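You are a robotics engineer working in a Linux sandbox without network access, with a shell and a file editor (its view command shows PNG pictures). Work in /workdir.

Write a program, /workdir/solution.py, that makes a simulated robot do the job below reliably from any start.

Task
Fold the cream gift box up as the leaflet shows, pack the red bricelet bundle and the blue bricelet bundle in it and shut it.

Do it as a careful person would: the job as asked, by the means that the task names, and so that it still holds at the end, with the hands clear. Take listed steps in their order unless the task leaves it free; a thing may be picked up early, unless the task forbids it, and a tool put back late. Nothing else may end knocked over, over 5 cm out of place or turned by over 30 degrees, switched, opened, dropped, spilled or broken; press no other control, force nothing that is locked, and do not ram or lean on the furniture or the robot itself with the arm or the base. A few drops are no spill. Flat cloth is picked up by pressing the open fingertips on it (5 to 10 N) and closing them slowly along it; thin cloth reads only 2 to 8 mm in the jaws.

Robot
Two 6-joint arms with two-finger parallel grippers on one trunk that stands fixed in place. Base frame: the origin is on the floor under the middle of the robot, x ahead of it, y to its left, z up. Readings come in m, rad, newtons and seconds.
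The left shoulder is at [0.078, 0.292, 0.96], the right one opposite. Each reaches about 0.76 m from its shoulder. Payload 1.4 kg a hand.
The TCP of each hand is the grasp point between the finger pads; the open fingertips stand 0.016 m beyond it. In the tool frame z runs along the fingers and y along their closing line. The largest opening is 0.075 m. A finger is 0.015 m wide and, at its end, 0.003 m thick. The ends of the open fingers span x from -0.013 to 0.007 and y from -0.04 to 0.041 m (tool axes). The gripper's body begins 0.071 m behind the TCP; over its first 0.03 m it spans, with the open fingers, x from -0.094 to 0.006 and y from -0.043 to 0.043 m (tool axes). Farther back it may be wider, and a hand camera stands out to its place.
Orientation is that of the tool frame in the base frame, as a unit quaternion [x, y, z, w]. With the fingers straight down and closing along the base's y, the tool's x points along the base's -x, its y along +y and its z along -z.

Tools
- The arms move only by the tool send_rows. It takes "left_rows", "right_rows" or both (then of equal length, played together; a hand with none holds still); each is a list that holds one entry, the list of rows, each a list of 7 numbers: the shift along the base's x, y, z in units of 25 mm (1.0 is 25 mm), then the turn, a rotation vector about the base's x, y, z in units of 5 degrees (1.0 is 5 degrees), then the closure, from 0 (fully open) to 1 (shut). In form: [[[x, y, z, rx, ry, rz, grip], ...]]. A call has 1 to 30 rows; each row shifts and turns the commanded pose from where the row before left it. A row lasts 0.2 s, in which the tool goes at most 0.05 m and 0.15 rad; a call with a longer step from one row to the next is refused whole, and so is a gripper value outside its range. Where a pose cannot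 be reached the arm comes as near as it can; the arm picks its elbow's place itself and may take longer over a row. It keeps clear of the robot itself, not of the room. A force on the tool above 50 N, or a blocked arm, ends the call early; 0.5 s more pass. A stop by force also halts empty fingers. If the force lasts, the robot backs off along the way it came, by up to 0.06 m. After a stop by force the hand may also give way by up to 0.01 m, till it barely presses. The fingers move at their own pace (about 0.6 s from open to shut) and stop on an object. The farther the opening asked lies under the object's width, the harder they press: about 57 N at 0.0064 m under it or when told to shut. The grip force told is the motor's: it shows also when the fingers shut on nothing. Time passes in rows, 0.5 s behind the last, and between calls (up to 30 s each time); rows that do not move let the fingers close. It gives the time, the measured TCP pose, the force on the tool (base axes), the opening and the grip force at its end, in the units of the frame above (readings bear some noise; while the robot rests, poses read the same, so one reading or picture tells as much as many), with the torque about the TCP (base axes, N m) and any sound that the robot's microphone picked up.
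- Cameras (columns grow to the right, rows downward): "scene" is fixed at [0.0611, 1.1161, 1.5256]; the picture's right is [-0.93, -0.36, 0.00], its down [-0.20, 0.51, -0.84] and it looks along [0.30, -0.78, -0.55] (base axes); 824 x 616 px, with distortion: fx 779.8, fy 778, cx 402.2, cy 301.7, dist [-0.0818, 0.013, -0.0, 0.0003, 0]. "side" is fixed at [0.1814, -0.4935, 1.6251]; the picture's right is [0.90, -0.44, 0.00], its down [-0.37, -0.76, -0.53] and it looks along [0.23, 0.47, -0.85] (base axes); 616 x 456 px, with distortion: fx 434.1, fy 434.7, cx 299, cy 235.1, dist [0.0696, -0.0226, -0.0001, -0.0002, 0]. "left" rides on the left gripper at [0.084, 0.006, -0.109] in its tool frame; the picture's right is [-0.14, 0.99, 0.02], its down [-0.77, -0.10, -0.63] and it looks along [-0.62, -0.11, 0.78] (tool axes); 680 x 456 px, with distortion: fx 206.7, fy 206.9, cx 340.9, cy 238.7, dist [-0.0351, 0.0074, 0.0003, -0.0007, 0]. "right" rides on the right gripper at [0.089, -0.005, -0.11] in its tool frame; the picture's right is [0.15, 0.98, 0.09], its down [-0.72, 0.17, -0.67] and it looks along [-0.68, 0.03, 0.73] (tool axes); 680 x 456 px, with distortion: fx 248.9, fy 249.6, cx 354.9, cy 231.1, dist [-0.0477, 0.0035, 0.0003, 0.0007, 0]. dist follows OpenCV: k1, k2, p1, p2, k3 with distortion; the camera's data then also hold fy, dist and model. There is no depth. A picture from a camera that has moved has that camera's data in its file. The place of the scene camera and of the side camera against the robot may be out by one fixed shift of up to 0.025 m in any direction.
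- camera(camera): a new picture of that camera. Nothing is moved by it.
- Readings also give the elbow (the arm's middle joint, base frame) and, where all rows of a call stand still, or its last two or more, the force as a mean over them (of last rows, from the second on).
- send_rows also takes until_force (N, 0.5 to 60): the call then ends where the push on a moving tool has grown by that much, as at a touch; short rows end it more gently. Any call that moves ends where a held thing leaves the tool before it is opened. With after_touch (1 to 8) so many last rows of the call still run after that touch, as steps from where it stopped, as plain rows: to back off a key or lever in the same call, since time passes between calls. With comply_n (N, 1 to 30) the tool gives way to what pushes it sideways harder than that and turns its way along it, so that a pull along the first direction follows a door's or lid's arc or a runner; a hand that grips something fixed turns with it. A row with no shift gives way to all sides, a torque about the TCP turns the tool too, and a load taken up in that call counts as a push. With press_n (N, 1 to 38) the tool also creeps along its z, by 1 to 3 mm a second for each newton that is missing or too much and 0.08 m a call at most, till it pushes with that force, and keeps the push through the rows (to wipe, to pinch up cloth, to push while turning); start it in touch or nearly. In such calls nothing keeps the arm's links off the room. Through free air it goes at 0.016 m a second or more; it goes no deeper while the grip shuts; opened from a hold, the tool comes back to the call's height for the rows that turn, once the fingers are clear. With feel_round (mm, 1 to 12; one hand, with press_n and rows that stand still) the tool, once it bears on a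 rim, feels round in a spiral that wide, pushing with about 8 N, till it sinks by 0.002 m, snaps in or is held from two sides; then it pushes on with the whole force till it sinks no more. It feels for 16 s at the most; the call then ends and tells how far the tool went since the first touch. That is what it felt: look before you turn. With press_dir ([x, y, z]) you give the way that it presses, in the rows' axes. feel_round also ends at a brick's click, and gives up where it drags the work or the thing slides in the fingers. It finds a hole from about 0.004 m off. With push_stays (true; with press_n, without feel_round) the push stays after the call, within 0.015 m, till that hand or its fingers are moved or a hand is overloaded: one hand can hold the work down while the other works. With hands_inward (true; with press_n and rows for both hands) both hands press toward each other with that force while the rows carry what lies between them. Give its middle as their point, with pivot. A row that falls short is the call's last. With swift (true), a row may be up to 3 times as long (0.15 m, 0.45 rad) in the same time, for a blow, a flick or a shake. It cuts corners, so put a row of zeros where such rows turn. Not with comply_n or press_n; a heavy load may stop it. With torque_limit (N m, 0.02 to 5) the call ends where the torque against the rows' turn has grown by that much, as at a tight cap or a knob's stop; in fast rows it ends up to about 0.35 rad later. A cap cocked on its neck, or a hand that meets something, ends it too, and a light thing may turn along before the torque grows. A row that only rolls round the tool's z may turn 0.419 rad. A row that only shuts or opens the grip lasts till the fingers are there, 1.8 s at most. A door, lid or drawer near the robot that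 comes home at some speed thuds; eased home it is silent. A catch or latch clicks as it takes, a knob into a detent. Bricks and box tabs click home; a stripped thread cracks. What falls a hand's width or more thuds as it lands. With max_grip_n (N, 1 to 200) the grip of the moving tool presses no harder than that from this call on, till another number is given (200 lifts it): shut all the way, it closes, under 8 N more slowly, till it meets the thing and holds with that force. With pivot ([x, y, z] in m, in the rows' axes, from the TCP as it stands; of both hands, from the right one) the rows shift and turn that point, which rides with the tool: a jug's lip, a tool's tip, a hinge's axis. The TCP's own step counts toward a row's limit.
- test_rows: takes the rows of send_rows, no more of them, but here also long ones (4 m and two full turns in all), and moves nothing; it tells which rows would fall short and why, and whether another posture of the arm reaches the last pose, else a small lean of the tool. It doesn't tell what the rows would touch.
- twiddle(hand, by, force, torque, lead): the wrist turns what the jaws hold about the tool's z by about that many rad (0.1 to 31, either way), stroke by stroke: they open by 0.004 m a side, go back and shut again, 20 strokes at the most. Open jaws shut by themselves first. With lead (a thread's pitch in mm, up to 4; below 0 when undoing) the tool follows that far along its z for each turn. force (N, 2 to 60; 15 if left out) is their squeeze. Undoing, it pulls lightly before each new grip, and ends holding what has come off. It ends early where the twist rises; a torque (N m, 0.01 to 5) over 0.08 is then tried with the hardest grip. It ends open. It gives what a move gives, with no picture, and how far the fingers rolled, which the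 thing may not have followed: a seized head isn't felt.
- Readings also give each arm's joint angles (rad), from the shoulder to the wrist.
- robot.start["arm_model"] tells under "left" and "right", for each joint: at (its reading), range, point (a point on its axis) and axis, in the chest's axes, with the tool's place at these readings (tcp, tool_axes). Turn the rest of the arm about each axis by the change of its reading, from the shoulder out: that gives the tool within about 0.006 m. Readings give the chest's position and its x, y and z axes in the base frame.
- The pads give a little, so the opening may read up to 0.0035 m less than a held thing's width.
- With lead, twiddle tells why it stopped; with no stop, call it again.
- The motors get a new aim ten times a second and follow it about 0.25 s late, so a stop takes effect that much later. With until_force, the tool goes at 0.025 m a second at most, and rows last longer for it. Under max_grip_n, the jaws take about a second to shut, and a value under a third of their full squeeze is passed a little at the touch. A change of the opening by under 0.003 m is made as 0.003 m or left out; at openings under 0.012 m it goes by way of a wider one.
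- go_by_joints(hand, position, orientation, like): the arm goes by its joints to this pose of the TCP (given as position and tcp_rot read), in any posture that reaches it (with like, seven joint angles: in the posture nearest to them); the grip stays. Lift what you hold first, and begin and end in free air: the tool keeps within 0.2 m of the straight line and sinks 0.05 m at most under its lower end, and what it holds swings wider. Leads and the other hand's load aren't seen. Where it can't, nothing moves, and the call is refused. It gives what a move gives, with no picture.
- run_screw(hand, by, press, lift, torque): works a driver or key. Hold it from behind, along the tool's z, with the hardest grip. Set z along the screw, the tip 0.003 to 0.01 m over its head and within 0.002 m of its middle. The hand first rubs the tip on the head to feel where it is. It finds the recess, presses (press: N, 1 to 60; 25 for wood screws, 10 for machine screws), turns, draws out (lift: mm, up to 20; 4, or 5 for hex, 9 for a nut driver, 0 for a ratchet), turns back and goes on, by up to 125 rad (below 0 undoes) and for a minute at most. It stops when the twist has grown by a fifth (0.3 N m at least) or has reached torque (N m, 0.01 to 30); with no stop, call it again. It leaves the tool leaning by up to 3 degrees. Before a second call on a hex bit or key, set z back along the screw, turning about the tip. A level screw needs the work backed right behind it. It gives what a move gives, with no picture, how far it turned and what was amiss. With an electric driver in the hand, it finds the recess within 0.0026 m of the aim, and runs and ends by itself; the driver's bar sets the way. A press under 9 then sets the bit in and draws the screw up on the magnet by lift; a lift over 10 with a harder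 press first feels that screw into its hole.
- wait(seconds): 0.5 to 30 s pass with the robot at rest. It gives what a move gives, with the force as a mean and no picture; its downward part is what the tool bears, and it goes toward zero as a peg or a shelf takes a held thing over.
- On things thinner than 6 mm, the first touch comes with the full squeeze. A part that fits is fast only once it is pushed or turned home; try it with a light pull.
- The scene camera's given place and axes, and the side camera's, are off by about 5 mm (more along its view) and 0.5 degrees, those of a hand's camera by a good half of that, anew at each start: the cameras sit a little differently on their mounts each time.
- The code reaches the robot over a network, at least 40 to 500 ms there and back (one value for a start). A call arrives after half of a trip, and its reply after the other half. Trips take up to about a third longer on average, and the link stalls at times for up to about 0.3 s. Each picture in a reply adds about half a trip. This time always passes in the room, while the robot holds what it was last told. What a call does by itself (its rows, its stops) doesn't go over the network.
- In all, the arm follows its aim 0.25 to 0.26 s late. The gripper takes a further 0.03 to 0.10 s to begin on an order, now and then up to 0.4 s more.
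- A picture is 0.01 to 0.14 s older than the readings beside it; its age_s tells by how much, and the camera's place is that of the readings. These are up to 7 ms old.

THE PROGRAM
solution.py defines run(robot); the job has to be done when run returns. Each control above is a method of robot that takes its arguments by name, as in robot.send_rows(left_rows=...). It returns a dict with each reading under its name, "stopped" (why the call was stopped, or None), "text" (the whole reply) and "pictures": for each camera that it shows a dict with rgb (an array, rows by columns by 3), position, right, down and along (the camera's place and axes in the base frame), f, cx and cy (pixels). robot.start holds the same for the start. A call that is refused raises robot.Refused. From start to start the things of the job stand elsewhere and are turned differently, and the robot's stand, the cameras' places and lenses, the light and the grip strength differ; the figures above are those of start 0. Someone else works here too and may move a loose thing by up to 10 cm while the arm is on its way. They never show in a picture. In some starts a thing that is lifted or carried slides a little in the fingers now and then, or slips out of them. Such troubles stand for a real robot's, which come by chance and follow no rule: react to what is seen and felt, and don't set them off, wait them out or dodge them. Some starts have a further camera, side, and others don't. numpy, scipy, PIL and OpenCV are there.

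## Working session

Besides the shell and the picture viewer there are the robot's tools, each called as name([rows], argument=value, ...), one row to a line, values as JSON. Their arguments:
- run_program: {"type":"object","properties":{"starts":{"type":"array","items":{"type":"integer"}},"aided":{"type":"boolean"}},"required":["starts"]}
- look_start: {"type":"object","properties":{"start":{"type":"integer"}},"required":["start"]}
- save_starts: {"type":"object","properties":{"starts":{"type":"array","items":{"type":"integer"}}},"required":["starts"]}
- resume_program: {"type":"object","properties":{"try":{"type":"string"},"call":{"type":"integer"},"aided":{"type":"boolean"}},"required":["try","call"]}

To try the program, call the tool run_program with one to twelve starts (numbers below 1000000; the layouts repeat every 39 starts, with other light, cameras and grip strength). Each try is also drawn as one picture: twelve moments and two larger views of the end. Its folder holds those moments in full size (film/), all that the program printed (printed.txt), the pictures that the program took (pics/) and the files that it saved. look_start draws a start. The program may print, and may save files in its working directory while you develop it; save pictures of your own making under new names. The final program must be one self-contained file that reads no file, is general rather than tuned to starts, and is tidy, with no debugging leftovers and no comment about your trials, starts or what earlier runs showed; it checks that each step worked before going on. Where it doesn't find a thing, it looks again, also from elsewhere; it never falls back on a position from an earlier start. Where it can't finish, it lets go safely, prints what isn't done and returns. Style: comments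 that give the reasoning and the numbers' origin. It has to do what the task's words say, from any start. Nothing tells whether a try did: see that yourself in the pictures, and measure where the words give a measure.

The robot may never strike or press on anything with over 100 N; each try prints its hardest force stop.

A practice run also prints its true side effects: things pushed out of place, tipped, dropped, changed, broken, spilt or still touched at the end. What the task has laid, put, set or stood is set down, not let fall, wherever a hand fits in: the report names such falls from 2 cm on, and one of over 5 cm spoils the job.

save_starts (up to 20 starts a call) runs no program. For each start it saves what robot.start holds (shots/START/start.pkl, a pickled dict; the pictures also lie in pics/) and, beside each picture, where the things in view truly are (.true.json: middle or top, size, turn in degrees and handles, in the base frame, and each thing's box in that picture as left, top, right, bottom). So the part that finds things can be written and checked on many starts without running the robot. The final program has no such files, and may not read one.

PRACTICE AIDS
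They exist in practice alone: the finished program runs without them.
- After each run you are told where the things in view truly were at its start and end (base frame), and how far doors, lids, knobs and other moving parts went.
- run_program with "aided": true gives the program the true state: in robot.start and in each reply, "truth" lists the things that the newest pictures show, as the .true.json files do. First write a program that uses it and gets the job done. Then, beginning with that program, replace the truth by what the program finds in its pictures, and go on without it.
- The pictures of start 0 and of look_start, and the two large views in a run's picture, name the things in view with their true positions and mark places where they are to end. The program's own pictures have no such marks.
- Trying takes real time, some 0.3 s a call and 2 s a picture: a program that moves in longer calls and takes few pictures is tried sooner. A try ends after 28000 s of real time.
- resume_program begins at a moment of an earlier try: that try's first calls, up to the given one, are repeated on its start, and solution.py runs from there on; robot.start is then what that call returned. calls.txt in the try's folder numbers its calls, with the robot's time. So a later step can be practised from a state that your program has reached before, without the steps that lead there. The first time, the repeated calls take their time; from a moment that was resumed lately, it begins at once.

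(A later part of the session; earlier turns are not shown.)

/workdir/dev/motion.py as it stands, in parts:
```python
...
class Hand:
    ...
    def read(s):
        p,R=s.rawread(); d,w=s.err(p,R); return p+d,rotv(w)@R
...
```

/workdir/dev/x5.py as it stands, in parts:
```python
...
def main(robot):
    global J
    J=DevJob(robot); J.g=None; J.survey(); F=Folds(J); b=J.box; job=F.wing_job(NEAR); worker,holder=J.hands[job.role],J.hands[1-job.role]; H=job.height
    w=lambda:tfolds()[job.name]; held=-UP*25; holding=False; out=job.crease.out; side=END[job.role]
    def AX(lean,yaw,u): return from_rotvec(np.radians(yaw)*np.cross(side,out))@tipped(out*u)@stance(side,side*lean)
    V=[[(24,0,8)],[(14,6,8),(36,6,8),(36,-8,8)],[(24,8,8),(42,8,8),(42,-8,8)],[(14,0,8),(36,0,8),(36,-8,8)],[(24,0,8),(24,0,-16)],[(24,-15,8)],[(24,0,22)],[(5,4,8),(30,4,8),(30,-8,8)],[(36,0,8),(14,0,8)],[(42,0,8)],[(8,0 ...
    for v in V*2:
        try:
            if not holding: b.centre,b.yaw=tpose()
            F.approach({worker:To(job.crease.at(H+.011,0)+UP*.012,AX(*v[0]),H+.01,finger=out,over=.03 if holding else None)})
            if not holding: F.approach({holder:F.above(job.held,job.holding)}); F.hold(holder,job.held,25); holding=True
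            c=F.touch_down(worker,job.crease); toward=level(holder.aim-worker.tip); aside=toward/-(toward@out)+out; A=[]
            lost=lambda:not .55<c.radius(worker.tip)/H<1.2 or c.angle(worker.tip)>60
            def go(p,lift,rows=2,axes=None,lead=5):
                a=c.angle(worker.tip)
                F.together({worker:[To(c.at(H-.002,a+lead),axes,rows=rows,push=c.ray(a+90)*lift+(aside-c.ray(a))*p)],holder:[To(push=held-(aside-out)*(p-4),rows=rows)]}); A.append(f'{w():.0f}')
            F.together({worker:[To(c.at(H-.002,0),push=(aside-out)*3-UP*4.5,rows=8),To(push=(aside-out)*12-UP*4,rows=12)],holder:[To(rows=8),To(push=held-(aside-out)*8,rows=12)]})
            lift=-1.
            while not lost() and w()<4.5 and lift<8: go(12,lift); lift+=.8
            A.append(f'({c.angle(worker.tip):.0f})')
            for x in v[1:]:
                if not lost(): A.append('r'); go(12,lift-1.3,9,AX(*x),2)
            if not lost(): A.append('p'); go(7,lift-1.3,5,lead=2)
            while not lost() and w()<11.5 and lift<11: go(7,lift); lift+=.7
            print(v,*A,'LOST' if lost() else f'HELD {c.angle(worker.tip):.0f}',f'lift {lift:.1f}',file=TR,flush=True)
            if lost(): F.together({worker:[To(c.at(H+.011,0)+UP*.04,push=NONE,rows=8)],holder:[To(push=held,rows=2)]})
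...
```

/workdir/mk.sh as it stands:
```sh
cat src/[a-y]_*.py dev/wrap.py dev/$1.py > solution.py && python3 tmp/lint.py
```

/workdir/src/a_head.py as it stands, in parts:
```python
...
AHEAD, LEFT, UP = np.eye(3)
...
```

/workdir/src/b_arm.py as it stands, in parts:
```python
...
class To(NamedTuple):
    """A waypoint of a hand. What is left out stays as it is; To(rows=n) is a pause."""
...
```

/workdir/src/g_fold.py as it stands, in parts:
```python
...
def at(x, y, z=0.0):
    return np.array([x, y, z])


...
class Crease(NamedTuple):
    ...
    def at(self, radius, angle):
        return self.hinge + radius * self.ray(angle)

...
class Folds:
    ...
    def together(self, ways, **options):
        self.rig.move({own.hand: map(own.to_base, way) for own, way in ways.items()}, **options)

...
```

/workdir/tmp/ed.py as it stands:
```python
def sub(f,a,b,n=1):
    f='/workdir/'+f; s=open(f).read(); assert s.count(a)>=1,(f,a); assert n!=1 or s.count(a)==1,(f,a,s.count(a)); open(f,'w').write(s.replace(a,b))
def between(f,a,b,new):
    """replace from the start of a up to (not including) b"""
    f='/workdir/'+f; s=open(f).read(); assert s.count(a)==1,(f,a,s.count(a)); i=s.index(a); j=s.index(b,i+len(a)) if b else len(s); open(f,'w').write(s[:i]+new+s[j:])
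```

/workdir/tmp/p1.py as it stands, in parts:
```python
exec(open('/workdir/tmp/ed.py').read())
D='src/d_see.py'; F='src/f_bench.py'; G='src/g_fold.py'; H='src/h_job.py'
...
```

resume_program(try="094_start14", call=410, aided=true)

```text
start 14: the program ran to its end; ended at 1252 s after 168 calls; force stops 0; side effects: gift box lid is still touched; picture: runs/095_start14/film.png
truly, at the start (base frame, m): cream gift box middle [0.478, 0.112, 0.739], turned 14.0 degrees; bricelet bundle middle [0.663, -0.253, 0.75], turned 64.0 degrees; cream gift box inside top [0.478, 0.114, 0.74], turned 14.0 degrees; bricelet bundle middle [0.36, 0.529, 0.75], turned -3.0 degrees; cream gift box lid flap middle [0.397, 0.437, 0.739], turned to 0.0 degrees (shut 90.0, open 0.0); cream gift box left lid wing middle [0.324, 0.312, 0.739], turned to 0.0 degrees (shut 90.0, open 0.0); cream gift box lid middle [0.423, 0.333, 0.739], turned to 0.0 degrees (shut 90.0, open 0.0); cream gift box right lid wing middle [0.521, 0.361, 0.739], turned to 0.0 degrees (shut 90.0, open 0.0); cream gift box left back ear middle [0.342, 0.198, 0.739], turned to 0.0 degrees (shut 90.0, open 0.0)
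truly, at the end (base frame, m): cream gift box middle [0.421, -0.159, 0.75], turned 1.0 degrees; bricelet bundle middle [0.663, -0.253, 0.75], turned 64.0 degrees; cream gift box inside top [0.421, -0.157, 0.751], turned 1.0 degrees; bricelet bundle middle [0.36, 0.529, 0.75], turned -3.0 degrees; cream gift box lid middle [0.417, 0.068, 0.739], turned to 0.0 degrees (shut 90.0, open 0.0); cream gift box right lid wing middle [0.518, 0.074, 0.739], turned to 0.2 degrees (shut 90.0, open 0.0); cream gift box left lid wing middle [0.315, 0.07, 0.739], turned to 0.2 degrees (shut 90.0, open 0.0); cream gift box back wall middle [0.419, -0.043, 0.739], turned to 6.7 degrees (shut 90.0, open 0.0); cream gift box lid flap middle [0.415, 0.167, 0.756], turned to 53.4 degrees (shut 90.0, open 0.0); cream gift box right back ear middle [0.476, -0.069, 0.765], turned to 92.4 degrees (shut 90.0, open 0.0); cream gift box left back ear middle [0.362, -0.072, 0.765], turned to 92.8 degrees (shut 90.0, open 0.0); cream gift box right side middle [0.507, -0.154, 0.775], turned to 90.2 degrees (shut 90.0, open 0.0); cream gift box left side middle [0.335, -0.157, 0.775], turned to 90.2 degrees (shut 90.0, open 0.0); cream gift box inner wall middle [0.423, -0.239, 0.786], turned to 98.6 degrees (shut 90.0, open 0.0); cream gift box right front ear middle [0.478, -0.241, 0.785], turned to 89.6 degrees (shut 90.0, open 0.0); cream gift box wall top middle [0.423, -0.24, 0.811], turned to 80.5 degrees (shut 90.0, open 0.0)
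truly, parts that move: cream gift box lid flap turns from 90 (shut) to 0 (open) degrees: 0 at the start, -47.5 to 96.6 on the way, 53.4 at the end; cream gift box left lid wing turns from 90 (shut) to 0 (open) degrees: 0 at the start, 0 to 9.9 on the way, 0.2 at the end; cream gift box lid turns from 90 (shut) to 0 (open) degrees: 0 at the start, -1.7 to 7.6 on the way, 0 at the end; cream gift box right lid wing turns from 90 (shut) to 0 (open) degrees: 0 at the start, 0 to 0.2 on the way, 0.2 at the end; cream gift box left back ear turns from 90 (shut) to 0 (open) degrees: 0 at the start, -75.4 to 165 on the way, 92.8 at the end; cream gift box back wall turns from 90 (shut) to 0 (open) degrees: -0 at the start, -1.1 to 8.2 on the way, 6.7 at the end; cream gift box right back ear turns from 90 (shut) to 0 (open) degrees: 0 at the start, -74.5 to 164.5 on the way, 92.4 at the end; cream gift box left side turns from 90 (shut) to 0 (open) degrees: 0 at the start, 0 to 160 on the way, 90.2 at the end
```

```bash
cd /workdir && cat runs/095*/trace.txt | cut -c1-150
```

```text
[(24, 0, 8)] 4 9 (12) p 10 0 LOST lift 1.3
[(14, 6, 8), (36, 6, 8), (36, -8, 8)] 0 (132) LOST lift -0.2
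[(24, 8, 8), (42, 8, 8), (42, -8, 8)] 0 (132) LOST lift -0.2
[(14, 0, 8), (36, 0, 8), (36, -8, 8)] 3 6 (9) r 6 r 5 p 5 6 8 0 LOST lift 2.7
[(24, 0, 8), (24, 0, -16)] 2 6 (9) r 0 LOST lift 0.6
[(24, -15, 8)] 4 7 (10) p 9 0 LOST lift 1.3
[(24, 0, 22)] 2 6 (11) p 0 LOST lift 0.6
[(5, 4, 8), (30, 4, 8), (30, -8, 8)] 3 7 (10) r 0 LOST lift 0.6
[(36, 0, 8), (14, 0, 8)] 1 6 (9) r 10 p 0 LOST lift 0.6
[(42, 0, 8)] 1 5 (9) p 7 0 LOST lift 1.3
[(8, 0, 8)] 3 7 (10) p 9 0 LOST lift 1.3
[(24, 0, 8)] 2 6 (10) p 8 0 LOST lift 1.3
[(14, 6, 8), (36, 6, 8), (36, -8, 8)] 0 (134) LOST lift -0.2
[(24, 8, 8), (42, 8, 8), (42, -8, 8)] 0 (133) LOST lift -0.2
[(14, 0, 8), (36, 0, 8), (36, -8, 8)] 3 6 (10) r 5 r 3 p 4 4 8 0 LOST lift 2.7
[(24, 0, 8), (24, 0, -16)] 2 6 (10) r 0 LOST lift 0.6
[(24, -15, 8)] 4 (7) p 6 8 0 LOST lift 1.2
[(24, 0, 22)] 3 7 (11) p 0 LOST lift 0.6
[(5, 4, 8), (30, 4, 8), (30, -8, 8)] 4 0 (130) LOST lift 0.6
[(36, 0, 8), (14, 0, 8)] 2 6 (10) r 10 p 0 LOST lift 0.6
[(42, 0, 8)] 2 5 (8) p 7 9 0 LOST lift 2.0
[(8, 0, 8)] 0 5 (8) p 7 0 LOST lift 1.3
```

```bash
cd /workdir && python3 - <<'E'
exec(open('/workdir/tmp/ed.py').read())
f='dev/x5.py'
between(f,'    V=[[','    for v in V*2',"    V=[(d,[(l,y,u)]+([(l,y,8)] if again else [])) for d in (14,) for l,y,u,again in [(24,-6,0,0),(24,-6,3,0),(24,-6,-4,0),(24,-15,4,0),(24,-15,0,0),(24,-30,8,0),(10,-10,0,0),(10,-10,3,0),(10,-10,-4,0),(10,-30,2,0),(24,-6,0,1),(10,-10,0,1),(24,0,8,0),(24,0,3,0),(40,-6,3,0),(0,-6,2,0)]]\n")
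sub(f,'for v in V*2:','for down,v in V*2:')
between(f,"            F.together({worker:[To(c.at(H-.002,0),push=(aside-out)*3","            lift=-1.","""            F.together({worker:[To(c.at(H-.002,0),push=(aside-out)*3-UP*4.5,rows=8),To(push=(aside-out)*5-UP*6,rows=3),To(push=(aside-out)*12-UP*down,rows=9),To(push=(aside-out)*12-UP*4,rows=6)],holder:[To(rows=11),To(push=held-(aside-out)*4,rows=9),To(push=held-(aside-out)*8,rows=6)]})
""")
E
sh mk.sh x5 | grep -v attr
```

```text
(no output)
```

resume_program(try="094_start14", call=410, aided=true)

```text
start 14: the program ran to its end; ended at 1439 s after 239 calls; force stops 0; side effects: none; picture: runs/096_start14/film.png
truly, at the start (base frame, m): cream gift box middle [0.478, 0.112, 0.739], turned 14.0 degrees; bricelet bundle middle [0.663, -0.253, 0.75], turned 64.0 degrees; cream gift box inside top [0.478, 0.114, 0.74], turned 14.0 degrees; bricelet bundle middle [0.36, 0.529, 0.75], turned -3.0 degrees; cream gift box lid flap middle [0.397, 0.437, 0.739], turned to 0.0 degrees (shut 90.0, open 0.0); cream gift box left lid wing middle [0.324, 0.312, 0.739], turned to 0.0 degrees (shut 90.0, open 0.0); cream gift box lid middle [0.423, 0.333, 0.739], turned to 0.0 degrees (shut 90.0, open 0.0); cream gift box right lid wing middle [0.521, 0.361, 0.739], turned to 0.0 degrees (shut 90.0, open 0.0); cream gift box left back ear middle [0.342, 0.198, 0.739], turned to 0.0 degrees (shut 90.0, open 0.0)
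truly, at the end (base frame, m): cream gift box middle [0.418, -0.159, 0.739], turned 1.0 degrees; bricelet bundle middle [0.663, -0.253, 0.75], turned 64.0 degrees; cream gift box inside top [0.418, -0.158, 0.74], turned 1.0 degrees; bricelet bundle middle [0.36, 0.529, 0.75], turned -3.0 degrees; cream gift box lid middle [0.415, 0.068, 0.748], turned to -1.8 degrees (shut 90.0, open 0.0); cream gift box left lid wing middle [0.313, 0.07, 0.749], turned to 1.2 degrees (shut 90.0, open 0.0); cream gift box right lid wing middle [0.516, 0.073, 0.748], turned to 0.2 degrees (shut 90.0, open 0.0); cream gift box lid flap middle [0.413, 0.165, 0.771], turned to 53.4 degrees (shut 90.0, open 0.0); cream gift box right back ear middle [0.473, -0.073, 0.765], turned to 92.3 degrees (shut 90.0, open 0.0); cream gift box back wall middle [0.416, -0.043, 0.741], turned to 5.0 degrees (shut 90.0, open 0.0); cream gift box left back ear middle [0.359, -0.074, 0.765], turned to 92.8 degrees (shut 90.0, open 0.0); cream gift box right side middle [0.503, -0.158, 0.765], turned to 90.2 degrees (shut 90.0, open 0.0); cream gift box left side middle [0.332, -0.161, 0.765], turned to 90.1 degrees (shut 90.0, open 0.0); cream gift box wall top middle [0.419, -0.247, 0.791], turned to 80.5 degrees (shut 90.0, open 0.0); cream gift box inner wall middle [0.419, -0.243, 0.766], turned to 98.6 degrees (shut 90.0, open 0.0); cream gift box front wall middle [0.419, -0.25, 0.765], turned to 89.5 degrees (shut 90.0, open 0.0)
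truly, parts that move: cream gift box lid flap turns from 90 (shut) to 0 (open) degrees: 0 at the start, 0 to 53.6 on the way, 53.4 at the end; cream gift box left lid wing turns from 90 (shut) to 0 (open) degrees: 0 at the start, 0 to 10.4 on the way, 1.2 at the end; cream gift box lid turns from 90 (shut) to 0 (open) degrees: 0 at the start, -1.8 to 0 on the way, -1.8 at the end; cream gift box right lid wing turns from 90 (shut) to 0 (open) degrees: 0 at the start, 0 to 0.2 on the way, 0.2 at the end; cream gift box left back ear turns from 90 (shut) to 0 (open) degrees: 0 at the start, 0 to 92.9 on the way, 92.8 at the end; cream gift box wall top turns from 90 (shut) to 0 (open) degrees: 80.4 at the start, 80.4 to 80.5 on the way, 80.5 at the end; cream gift box inner wall turns from 90 (shut) to 0 (open) degrees: 98.7 at the start, 98.6 to 98.7 on the way, 98.6 at the end; cream gift box front wall turns from 90 (shut) to 0 (open) degrees: 89.5 at the start, 89.5 to 89.5 on the way, 89.5 at the end
   !! ['left hw 20 (row 20: the arm would meet the other arm; short by 0.005 m and 0.017 rad)']
   !! ['right ow 4 (row 4: the arm would meet the other arm; short by 0.033 m and 0.017 rad)']
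   !! ['left hw 5 (row 5: the arm would meet the other arm; short by 0.006 m and 0.0 rad)']
   !! ['left hw 12 (row 12: the arm would meet the other arm; short by 0.004 m and 0.017 rad)']
   !! ['left hw 19 (row 19: the arm would meet the other arm; short by 0.004 m and 0.017 rad)']
```

```bash
cd /workdir && sort -s -k1,6 runs/096*/trace.txt | cut -c1-150
```

```text
  >>    !! ['left hw 12 (row 12: the arm would meet the other arm; short by 0.004 m and 0.017 rad)']
  >>    !! ['left hw 19 (row 19: the arm would meet the other arm; short by 0.004 m and 0.017 rad)']
  >>    !! ['left hw 20 (row 20: the arm would meet the other arm; short by 0.005 m and 0.017 rad)']
  >>    !! ['left hw 5 (row 5: the arm would meet the other arm; short by 0.006 m and 0.0 rad)']
  >>    !! ['right ow 4 (row 4: the arm would meet the other arm; short by 0.033 m and 0.017 rad)']
#470 fix step 6.17 | front=90 rim=80 inner=99 back=6 flap=54 nW=90 nFE=90 nBE=93 fW=90 fFE=90 fBE=92 | d0,0,0 | 29,226,130 -64,240,136
#471 fix step 5.46 |  | d0,0,0 | 27,194,129 -66,270,134
#472 fix step 5.27 |  | d0,0,0 | 27,194,129 -65,289,131
#479 fix step 8.55 |  | d0,0,0 | 48,198,169 -144,290,129
#480 fix step 37.8 |  | d0,0,0 | 48,198,169 -142,307,128
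#525 fix resume |  | d0,0,0 t5 | 37,227,0 -132,260,-1
#526 fix resume |  | d-2,1,0 t5 | 36,230,2 -131,259,-1
#530 fix step 5.25 |  | d-3,0,0 | 24,227,126 -121,254,131
#531 fix step 3.93 |  | d-3,0,0 | 21,195,123 -123,284,130
#532 fix step 11.4 |  | d-3,0,0 | 20,195,123 -123,302,129
#645 fix step 5.44 |  | d0,0,0 | 32,219,137 -125,260,135
#646 fix step 6.94 |  | d0,0,0 | 31,219,137 -126,278,133
[(0, -6, 2)] arm can: row 12 (row 12: the arm would meet the other arm; short by 0.004 m and 0.017 rad)
[(0, -6, 2)] arm can: row 19 (row 19: the arm would meet the other arm; short by 0.004 m and 0.017 rad)
[(10, -10, -4)] (176) LOST lift -1.0
[(10, -10, -4)] arm can: row 20 (row 20: the arm would meet the other arm; short by 0.005 m and 0.017 rad)
[(10, -10, 0), (10, -10, 8)] (169) LOST lift -1.0
[(10, -10, 0), (10, -10, 8)] (168) LOST lift -1.0
[(10, -10, 0)] (173) LOST lift -1.0
[(10, -10, 0)] (175) LOST lift -1.0
[(10, -10, 3)] 2 4 6 (9) p 8 10 0 LOST lift 2.8
[(10, -10, 3)] 3 5 (8) p 7 9 0 LOST lift 2.0
[(10, -30, 2)] 1 4 1 (134) LOST lift 1.4
[(10, -30, 2)] e arm can: row 4 (row 4: the arm would meet the other arm; short by 0.033 m and 0.017 rad)
[(24, -15, 0)] (163) LOST lift -1.0
[(24, -15, 0)] (164) LOST lift -1.0
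[(24, -15, 4)] 2 5 (7) p 5 8 10 0 LOST lift 2.7
[(24, -15, 4)] 2 6 (8) p 6 9 0 LOST lift 2.0
[(24, -30, 8)] 3 6 (9) p 8 10 0 LOST lift 2.0
[(24, -30, 8)] 4 7 (9) p 8 10 0 LOST lift 2.0
[(24, -6, -4)] (166) LOST lift -1.0
[(24, -6, -4)] (167) LOST lift -1.0
[(24, -6, 0), (24, -6, 8)] (163) LOST lift -1.0
[(24, -6, 0), (24, -6, 8)] (162) LOST lift -1.0
[(24, -6, 0)] (162) LOST lift -1.0
[(24, -6, 0)] (162) LOST lift -1.0
[(24, -6, 3)] 1 4 5 (8) p 6 8 0 LOST lift 2.8
[(24, -6, 3)] 1 4 7 (10) p 8 0 LOST lift 2.1
[(24, 0, 3)] 1 3 6 (10) p 6 8 0 LOST lift 2.8
[(24, 0, 3)] 2 5 (8) p 5 7 9 0 LOST lift 2.7
[(24, 0, 8)] 1 2 6 (9) p 6 8 0 LOST lift 2.8
[(24, 0, 8)] 1 4 6 (9) p 6 8 0 LOST lift 2.8
[(40, -6, 3)] 1 2 5 (8) p 6 9 10 0 LOST lift 3.5
[(40, -6, 3)] 1 5 (8) p 6 9 0 LOST lift 2.0
rest 0.0
rest 0.9
```

```bash
cd /workdir && wc -l src/*.py && cat mk.sh && cat dev/x2.py && cat src/b_arm.py
```

```text
    97 src/a_head.py
   336 src/b_arm.py
   183 src/c_box.py
   348 src/d_see.py
   137 src/e_table.py
   137 src/f_bench.py
   491 src/g_fold.py
   410 src/h_job.py
  2139 total
cat src/[a-y]_*.py dev/wrap.py dev/$1.py > solution.py && python3 tmp/lint.py
import copy
USE_TRUTH=False; RESUME=None; LAST=99; TRIES=6
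TR=open('trace.txt','w'); SEEN={}; LOOKS=[]; J=None
_print=print
def print(*a,**k):
    _print(*a,**k)
    if 'file' not in k: _print('  >>',*a,file=TR,flush=True)
def ints(v): return ','.join(str(int(round(x))) for x in np.ravel(v))
def tname(k):
    if isinstance(k,tuple): return ('left ' if k[1]*J.box.way<0 else 'right ')+{'wall':'side','wing':'lid wing'}.get(k[0],k[0])
    return {'front':'front wall','rim':'wall top','inner':'inner wall','back':'back wall','flap':'lid flap'}.get(k,k)
def short(k): return (('n' if k[1]<0 else 'f')+{'wall':'W','wing':'G','front ear':'FE','back ear':'BE'}[k[0]]) if isinstance(k,tuple) else k
def tfolds(): return {k:SPY.T[tname(k)]['now'] for k in J.box.folds if tname(k) in SPY.T}
def mine(p): return J.g[0]+yawed(J.g[1])@(np.array(p)-J.g[2])
def tpose():
    b=SPY.T['box']; return mine([*b['centre'][:2],J.g[2][2]]),J.box.yaw+wrapped(b['yaw']+J.g[1]-J.box.yaw,180)
def NOTE(tag,*vals):
    t=f'#{SPY.n} {tag} '+' '.join(ints(v) if np.ndim(v) else v if isinstance(v,str) else f'{v:.3g}' for v in vals)
    if SPY.T and J.g:
        f={k:v for k,v in tfolds().items() if abs(v-SEEN.get(k,0))>2}; SEEN.update(f); c,y=tpose()
        t+=' | '+' '.join(f'{short(k)}={v:.0f}' for k,v in f.items())+f" | d{ints(J.box.from_base(c)[:2]*1000)},{y-J.box.yaw:.0f}"+(f" t{SPY.T['box']['tilt']}" if SPY.T['box']['tilt'] else '')
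    if tag!='look': t+=' | '+' '.join(ints(h.tip*1000) for h in J.hands)
    print(t,file=TR,flush=True)
class DevJob(Job):
    def look(s,*creases):
        b=s.box; rec=dict(n=SPY.n,centre=b.centre,yaw=b.yaw,folds=dict(b.folds),creases=creases); q=0; V=None
        try: V=Job.look(s,*creases); q=s.clarity
        except Setback:
            if not(USE_TRUTH and SPY.T): raise
        finally:
            LOOKS.append(rec); ks=dict.fromkeys(k for c in creases for k in c)
            NOTE('look',f'q{q:.2f}',[*b.centre[:2]*1000,b.yaw],*[f'{short(k)}~{b.folds[k]:.0f}' for k in ks])
            if SPY.T: rec.update(tf=tfolds(),tp=tpose())
        if USE_TRUTH and SPY.T:
            b.folds.update(tfolds()); c,y=tpose()
            if norm(c-b.centre)>.005 or abs(y-b.yaw)>2: b.centre,b.yaw=c,y
        return V
    def survey(s):
        if RESUME:
            robot=SPY; fs=[pickle.load(open(f'/workdir/runs/{RESUME}/{f}','rb')) for f in os.listdir(f'/workdir/runs/{RESUME}') if f.startswith('state')]
            d=min(fs,key=lambda d:abs(d['time']-robot.start['time'])); SPY.n=d['n']; s.first=d['index']; SPY.T={**d['T'],**SPY.T} if SPY.T else {}
            restore(s,d); return True
        s.first=0; s.g=None; Job.survey(s); b=s.box
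        if SPY.T:
            t=SPY.T['box']; v=np.subtract(SPY.T['lid']['centre'],t['centre']); s.g=(b.centre.copy(),wrapped(b.yaw-heading(v)+90,180),np.array([*t['centre'][:2],t['foot_top_z'][0]]))
            NOTE('survey',b.pattern.size*1000,np.array(t['size'][:2])*1000,*[min(([*(mine(t['centre'])-x.centre)[:2]*1000,wrapped(t['yaw']+J.g[1]-heading(x.along),180)] for t in SPY.B),key=norm) for x in s.bundles.values()])
        return True
    def list_steps(s):
        S=Job.list_steps(s); F=S[0].act.func.__self__
        for x in S[:s.first]:
            for c in x.creases[:1]: F.felt[list(c)[0]]=1
        return [x._replace(done=lambda:True) if i<s.first else x for i,x in enumerate(S)]
    def do_step(s,P,i,again):
        if i>=LAST or again>=TRIES: raise SystemExit(f'STOP at {i}')
        if not again:
            pickle.dump(dict(snapshot(s),time=s.rig.reply['time'],n=SPY.n,index=i,T=SPY.T),open(f'state{i}.pkl','wb'))
            print(f'== {i} {P.steps[i].name} #{SPY.n}',file=TR)
        return Job.do_step(s,P,i,again)
def main(robot):
    global J
    J=DevJob(robot); J.g=None
    try: u=J.work(); J.stand_back(); SEEN.clear(); NOTE('end'); print('UNDONE',u[0]) if u else print('ALL DONE')
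    except SystemExit as e: print(e)
    finally: pickle.dump(LOOKS,open('looks.pkl','wb'))
# --------------------------------------------------------------------------------------
# The arms
# --------------------------------------------------------------------------------------

# Sizes, joint ranges (rad) and the crook of the forearm (rad) are those of the arm model.
SHOULDER = np.array([0.06, 0.3, 0.96])
SHOULDER_PLATE = np.array([[-0.08, -0.45, 0.81], [0.18, 0.45, 0.91]])  # corners, 15 mm to spare
SHOULDER_LINK, UPPER_ARM, FOREARM, WRIST_LINK = 0.02, 0.264, 0.2522, 0.074
CROOK = 0.24
WRIST_TO_TCP = np.array([0.044, 0.0, 0.166])
CAMERA_ON_TOOL = np.array([0.09, 0.0, -0.115])
BODY_ON_TOOL = np.array([-0.04, 0.0, -0.08])
FINGERTIP = 0.016
WIDE = 0.075
GENTLE_STRIDE = 0.012  # a row this long changes a push by about 2 N
# 0.02 rad inside the stops; the elbow stays 0.18 rad short of straight, where it is singular.
JOINT_MIN = np.array([-2.56, -1.515, CROOK + 0.18, -1.515, 0.055, -2.04])
JOINT_MAX = np.array([3.0, 2.04, 3.03, 1.515, 3.085, 2.04])
# Room that a pose should leave to these stops (rad), for pushes and for the arm's errors.
JOINT_ROOM = np.array([0.2, 0.2, 0.6, 0.3, 0.3, 0.25])
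# Each joint is a spring (N m/rad) that trails its aim by its friction (rad), and its
# weight holds it a little to one side (rad). So a push is had by aiming beyond the place.
JOINT_SPRING = np.array([80.0, 80.0, 80.0, 10.0, 10.0, 10.0])
JOINT_FRICTION = np.array([0.005, 0.014, 0.012, 0.007, 0.007, 0.006])
JOINT_SAG = np.array([-0.001, 0.0, -0.007, 0.006, 0.0, -0.003])


class Arm:
    """Kinematics of one arm; `side` is +1 for the left one and -1 for the right one."""

    def __init__(self, side):
        self.shoulder = SHOULDER * [1, side, 1]
        self.sense = np.array([-side, 1, 1, 1, -side, -side])

    def joints(self, tcp, axes):
        """Joint angles (rad), elbow up, for one pose or a stack of poses."""
        x, z = axes[..., 0], axes[..., 2]
        wrist = tcp - axes @ WRIST_TO_TCP - self.shoulder
        out = unit(level(wrist))
        pitch = np.arctan2(dot(z, out), z[..., 2]) % (2 * np.pi)
        far = norm(level(wrist)) - SHOULDER_LINK - WRIST_LINK * np.sin(pitch)
        high = wrist[..., 2] - WRIST_LINK * np.cos(pitch)
        cosine = (far**2 + high**2 - UPPER_ARM**2 - FOREARM**2) / (2 * UPPER_ARM * FOREARM)
        bend = np.arccos(np.clip(cosine, -1, 1))
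        lift = np.arctan2(far, high) - np.arctan2(
            FOREARM * np.sin(bend), UPPER_ARM + FOREARM * np.cos(bend))
        unrolled = out * np.cos(pitch)[..., None] - UP * np.sin(pitch)[..., None]
        sense = self.sense[0]
        return np.stack([
            sense * np.arctan2(wrist[..., 1], wrist[..., 0]),
            lift,
            bend + CROOK,
            pitch - lift - bend - CROOK,
            np.pi / 2 - sense * np.arcsin(dot(z, np.cross(UP, out))),
            sense * np.arctan2(dot(np.cross(unrolled, x), z), dot(unrolled, x))], axis=-1)

    def chain(self, joints):
        """A point on each joint's axis, and the axis."""
        out = from_rotvec(UP * joints[0] * self.sense[0]) @ AHEAD
        across = np.cross(UP, out)
        pitch = joints[1:4].sum()
        upper, fore, wrist, unrolled = (
            out * np.sin(angle) + UP * np.cos(angle)
            for angle in (joints[1], joints[1] + joints[2] - CROOK, pitch, pitch + np.pi / 2))
        along = wrist * np.sin(joints[4]) + across * np.cos(joints[4]) * self.sense[4]
        points = np.cumsum([self.shoulder, SHOULDER_LINK * out, UPPER_ARM * upper,
                            FOREARM * fore, WRIST_LINK * wrist, NONE], axis=0)
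        return points, np.array([UP, across, across, across, unrolled, along]) * self.sense[:, None]

    def pose(self, joints):
        points, axes = self.chain(joints)
        z = axes[5] * self.sense[5]
        x = from_rotvec(axes[5] * joints[5]) @ axes[4] * self.sense[4]
        tool = np.column_stack([x, np.cross(z, x), z])
        return points[5] + tool @ WRIST_TO_TCP, tool

    def jacobian(self, joints, point):
        points, axes = self.chain(joints)
        return np.vstack([np.cross(axes, point - points).T, axes.T])


class To(NamedTuple):
    """A waypoint of a hand. What is left out stays as it is; To(rows=n) is a pause."""
    tip: np.ndarray = None      # place of the leading fingertip
    axes: np.ndarray = None     # tool axes
    jaws: float = None          # opening
    push: np.ndarray = None     # force that the tip is to exert
    twist: float = None         # torque about the vertical, N m
    rows: int = 0               # rows of 0.2 s to take; 0 leaves it to the speed
    over: float = None          # go up to this height, across, and down, instead of straight
    finger: np.ndarray = None   # from now on the tip on this side leads; NONE: the middle


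class Pose(NamedTuple):
    """What a hand is told, as the robot reckons it."""
    tcp: np.ndarray
    axes: np.ndarray
    jaws: float


class Hand:
    """One hand, steered by the true place of a fingertip and the force it is to exert."""

    def __init__(self, rig, name, side):
        self.rig, self.name, self.arm = rig, name, Arm(side)
        self.outward = LEFT * side
        self.flaws = np.zeros(12)   # errors of the joints' zeros, of the arm's place and turn
        self.mount = np.zeros(6)    # shift and turn of the camera on its bracket
        self.finger = 0             # the leading tip: -1 or +1 along the tool's y, 0 between
        self.jaws = self.opening
        self.sent = self.take_stock()  # the pose that the robot aims at

    def take_stock(self):
        """Mean the hand to be where it is, without any push. Gives that pose."""
        self.tcp, self.axes = self.corrected(*self.reading())
        self.push, self.twist = NONE, 0.0
        self.joints, self.trailing = self.arm.joints(*self.reading()), np.zeros(6)
        return Pose(*self.reading(), self.jaws)

    def reading(self):
        reply = self.rig.reply
        return (np.array(reply[self.name + "_position"], float),
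                Rotation.from_quat(reply[self.name + "_tcp_rot"]).as_matrix())

    def error(self, tcp, axes):
        error = self.arm.jacobian(self.arm.joints(tcp, axes), tcp) @ self.flaws[:6] + self.flaws[6:]
        return error[:3], from_rotvec(error[3:])

    def corrected(self, tcp, axes):
        shift, turn = self.error(tcp, axes)
        return tcp + shift, turn @ axes

    def uncorrected(self, tcp, axes):
        guess = tcp, axes
        for _ in range(2):
            shift, turn = self.error(*guess)
            guess = tcp - shift, turn.T @ axes
        return guess

    def lead(self, jaws):
        """The leading fingertip in the tool frame."""
        return np.array([0.0, self.finger * jaws / 2, FINGERTIP])

    @property
    def tip(self):
        """Where the leading fingertip has got to."""
        tcp, axes = self.corrected(*self.reading())
        return tcp + axes @ self.lead(self.jaws)

    @property
    def aim(self):
        """Where the leading fingertip was last sent."""
        return self.tcp + self.axes @ self.lead(self.jaws)

    @property
    def opening(self):
        return self.rig.reply[self.name + "_gripper_width"]

    def command(self, tip, axes, jaws, push, twist):
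        """The pose to ask of the robot so that the tip comes to this place with this push."""
        lead = self.lead(jaws)
        self.tcp, self.axes, self.jaws = tip - axes @ lead, axes, jaws
        self.push, self.twist = push, twist
        tcp, axes = self.uncorrected(self.tcp, axes)
        tip = tcp + axes @ lead
        # High up or far out, wrist or elbow near their stops: lean toward the shoulder instead.
        for _ in range(40):
            joints = self.arm.joints(tip - axes @ lead, axes)
            excess = max(joints[3] - JOINT_MAX[3] + 0.025, JOINT_MIN[2] + 0.08 - joints[2])
            if excess < 0.002:
                break
            axes = from_rotvec(-self.arm.chain(joints)[1][1] * min(0.4 * excess, 0.03)) @ axes
        # Friction changes sides within 0.012 rad of a joint's turning back.
        self.trailing = np.clip(self.trailing + (joints - self.joints) / 0.006, -1, 1)
        self.joints = joints
        torques = self.arm.jacobian(joints, tip).T @ np.r_[push, UP * twist]
        aims = joints + JOINT_FRICTION * self.trailing + JOINT_SAG + torques / JOINT_SPRING
        return Pose(*self.arm.pose(np.clip(aims, JOINT_MIN, JOINT_MAX)), jaws)

    def track(self, way, speed):
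        """The pose for each row along these waypoints."""
        poses = []
        for point in way:
            if point.finger is not None:
                axes = self.axes if point.axes is None else point.axes
                self.finger = np.sign(axes[:, 1] @ point.finger)
            if point.over is not None:
                poses += self.track(self.detour(point), speed)
                continue
            start = To(self.aim, self.axes, self.jaws, self.push, self.twist)
            goal = To(*(old if new is None else new for old, new in zip(start, point)))
            shift, turn = goal.tip - start.tip, to_rotvec(goal.axes @ start.axes.T)
            # A push grows by 2 N a row at most, so that the soft arm does not overshoot.
            rows = point.rows or int(np.ceil(max(
                1, norm(shift) / (0.2 * speed), norm(turn) / min(0.12, 2 * speed),
                norm(goal.push - start.push) / 2)))
            for part in np.arange(1, rows + 1) / rows:
                blend = [old + (new - old) * part for old, new in zip(start[2:5], goal[2:5])]
                poses.append(self.command(start.tip + shift * part, from_rotvec(turn * part) @ start.axes, *blend))
        return poses

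    def detour(self, goal):
        here = level(self.aim) + UP * max(goal.over, self.aim[2])
        there = level(goal.tip) + UP * max(goal.over, goal.tip[2])
        way = [To(here, push=NONE, twist=0.0)]
        # The shorter way round may lead through the wrist's stop: go by the middle of its range.
        if abs(self.arm.joints(there, goal.axes)[5] - self.joints[5]) > 2.2:
            middle = (here + there) / 2
            way.append(To(middle, stance(self.arm.shoulder - middle)))
        return way + [To(there, goal.axes, goal.jaws), To(goal.tip)]

    def move(self, *way, **options):
        self.rig.move({self: way}, **options)

    def strain(self, tips, axes):
        """For a stack of poses: 0 where the arm has room to spare, over 1 where it has none."""
        tcp = tips - axes[..., 2] * FINGERTIP
        middle = np.unravel_index(norm(level(tcp) - AHEAD * 0.35 - self.outward * 0.15).argmin(),
                                  tcp.shape[:-1])
        axes = np.broadcast_to(axes, tcp.shape + (3,))
        shift, turn = self.error(tcp[middle], axes[middle])
        tcp, axes = tcp - shift, turn.T @ axes
        joints = self.arm.joints(tcp, axes)
        room = np.minimum(joints - JOINT_MIN, JOINT_MAX - joints)
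        wrist, *parts = (tcp + axes @ part for part in (-WRIST_TO_TCP, BODY_ON_TOOL, CAMERA_ON_TOOL,
                                                        (BODY_ON_TOOL + CAMERA_ON_TOOL) / 2))
        body, camera, bracket = (norm(level(part - np.clip(part, *SHOULDER_PLATE))) for part in parts)
        cramped = np.maximum(0, 1 - np.min([body - 0.055, camera - 0.02, bracket - 0.02], axis=0) / 0.04)
        # Once the elbow is straight, only the wrist's distance tells how far out of reach it is.
        stretched = np.maximum(0, norm(level(wrist - self.arm.shoulder)) - 0.5) * (room[..., 2] < 0) / 0.03
        return np.sum(np.maximum(0, 1 - room / JOINT_ROOM)**2, axis=-1) + cramped**2 + stretched

    def balls(self):
        """Centres and radii of balls that cover the arm, to tell what it hides in a picture."""
        tcp, axes = self.corrected(*self.reading())
        links = self.arm.chain(self.arm.joints(tcp, axes))[0]
        half = self.opening / 2
        rods = [([0, s * (half + 0.002), 0.012], [-0.012, s * (half + 0.013), -0.05], 0.007, 0.02)
                for s in (-1, 1)]                                               # fingers
        rods += [([-0.04, -0.03, -0.08], [-0.04, 0.03, -0.08], 0.042, 0.042),   # their slide
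                 ([-0.044, 0, -0.09], [-0.044, 0, -0.2], 0.05, 0.05),           # motor and wrist
                 ([0, 0, -0.12], CAMERA_ON_TOOL, 0.014, 0.024)]                 # camera
        rods = [(tcp + axes @ a, tcp + axes @ b, *radii) for a, b, *radii in rods]
        rods += [(a, b, 0.06, 0.06) for a, b in zip(links[1:4], links[2:5])]
        return np.vstack([np.linspace(np.r_[a, ra], np.r_[b, rb], 8) for a, b, ra, rb in rods])


class Rig:
    """Both hands and the link to the robot."""

    def __init__(self, robot):
        self.robot, self.reply = robot, robot.start
        self.hands = [Hand(self, "left", 1), Hand(self, "right", -1)]
        self.fixed_cameras = {}  # true place and axes of those that have been gauged
        self.clicks = 0
        self.in_step = True      # whether the robot aims exactly where the hands think it does

    def move(self, ways, speed=0.1, **options):
        """Lead one hand or both, together, along their waypoints."""
        tracks = {hand: hand.track(way, speed) for hand, way in ways.items()}
        self.play([{hand: track[min(row, len(track) - 1)] for hand, track in tracks.items()}
                   for row in range(max(map(len, tracks.values())))], **options)

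    def deploy(self, goals):
        """Send each hand to a waypoint; the one that goes farther outward first, to make room."""
        for hand in sorted(goals, key=lambda hand: (hand.aim - goals[hand].tip) @ hand.outward):
            hand.move(goals[hand], speed=0.18)

    def play(self, goals, stride=0.048, patience=2, **options):
        """Send rows through these poses. A row is at most `stride` long, and three times that in rad."""
        while goals:
            rows, passed = {hand: [] for hand in goals[0]}, []
            while goals and len(passed) < 30:
                steps = {hand: (pose.tcp - hand.sent.tcp, to_rotvec(pose.axes @ hand.sent.axes.T))
                         for hand, pose in goals[0].items()}
                part = stride / max(stride, *(max(norm(shift), norm(turn) / 3) for shift, turn in steps.values()))
                for hand, (shift, turn) in steps.items():
                    hand.sent = Pose(hand.sent.tcp + part * shift, from_rotvec(part * turn) @ hand.sent.axes,
                                     goals[0][hand].jaws)
                    rows[hand].append(np.r_[part * shift / 0.025, part * np.degrees(turn) / 5,
                                            np.clip(1 - hand.sent.jaws / WIDE, 0, 1)].tolist())
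                passed.append({hand: hand.sent for hand in steps})
                goals = goals[1:] if part == 1 else goals
            before = {hand: hand.reading() for hand in self.hands}
            self.reply = self.robot.send_rows(**{hand.name + "_rows": [own] for hand, own in rows.items()}, **options)
            self.clicks += str(self.reply.get("heard")).count("click")
            trouble = self.reply["stopped"] or "".join(re.findall(r".*short by.*", self.reply["text"]))
            if not trouble:
                continue
            row = min(map(int, re.findall(r"row (\d+)", trouble)), default=len(passed))
            meant = {hand: passed[row - 1].get(hand, hand.sent) for hand in self.hands}
            self.in_step = False
            for hand in self.hands:
                # A stop puts both aims where the hands then are, and a hand that pressed springs back.
                stopped_at = before[hand] if norm(hand.push) > 17 else hand.reading()
                hand.sent = Pose(*stopped_at, hand.jaws) if self.reply["stopped"] else meant[hand]
            # The robot may take a push that is meant for a blocked arm, and card that gives
            # way between the jaws for a dropped load. Then the move goes on.
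            if not (patience and re.search("blocked|left the tool", trouble)
                    and any(norm(hand.push) > 3 for hand in rows)):
                raise Setback(trouble)
            patience -= 1
            NOTE("fix", "resume")
            self.play([meant], GENTLE_STRIDE, patience)
            goals = passed[row:] + goals

    def relax(self):
        """Take off all pushes where the tips have got to."""
        self.play([{hand: hand.take_stock() for hand in self.hands}], GENTLE_STRIDE)

    def free_hands(self, height):
        """Let go and rise. The jaws open fully first, since springy card would cling to them."""
        with suppress(Setback, self.robot.Refused):
            self.relax()
            self.move({hand: [To(jaws=WIDE if hand.opening > 0.001 else 0.0, rows=5), To(rows=3)]
                       for hand in self.hands})
        # Hands that are too close to each other to rise have to part as well.
        for apart in (0, 0.03, 0.05):
            with suppress(Setback, self.robot.Refused):
                self.move({hand: [To(level(hand.aim) + hand.outward * apart + UP * max(height, hand.aim[2]), rows=12)]
                           for hand in self.hands}, max_grip_n=200)
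                return self.regain_step()

    def regain_step(self):
        """In free air: make sure of the robot's aims again. A move by joints sets them anew."""
        for hand in self.hands:
            if not self.in_step or norm(hand.tip - hand.aim) > 0.008:
                NOTE("fix", "step", norm(hand.tip - hand.aim) * 1000)
                tcp, axes = hand.reading()
                self.reply = self.robot.go_by_joints(
                    hand=hand.name, position=(tcp + hand.outward * 0.02).tolist(),
                    orientation=Rotation.from_matrix(axes).as_quat().tolist(),
                    like=self.reply[hand.name + "_joint angles"])
                hand.sent = hand.take_stock()
        self.in_step = True
```

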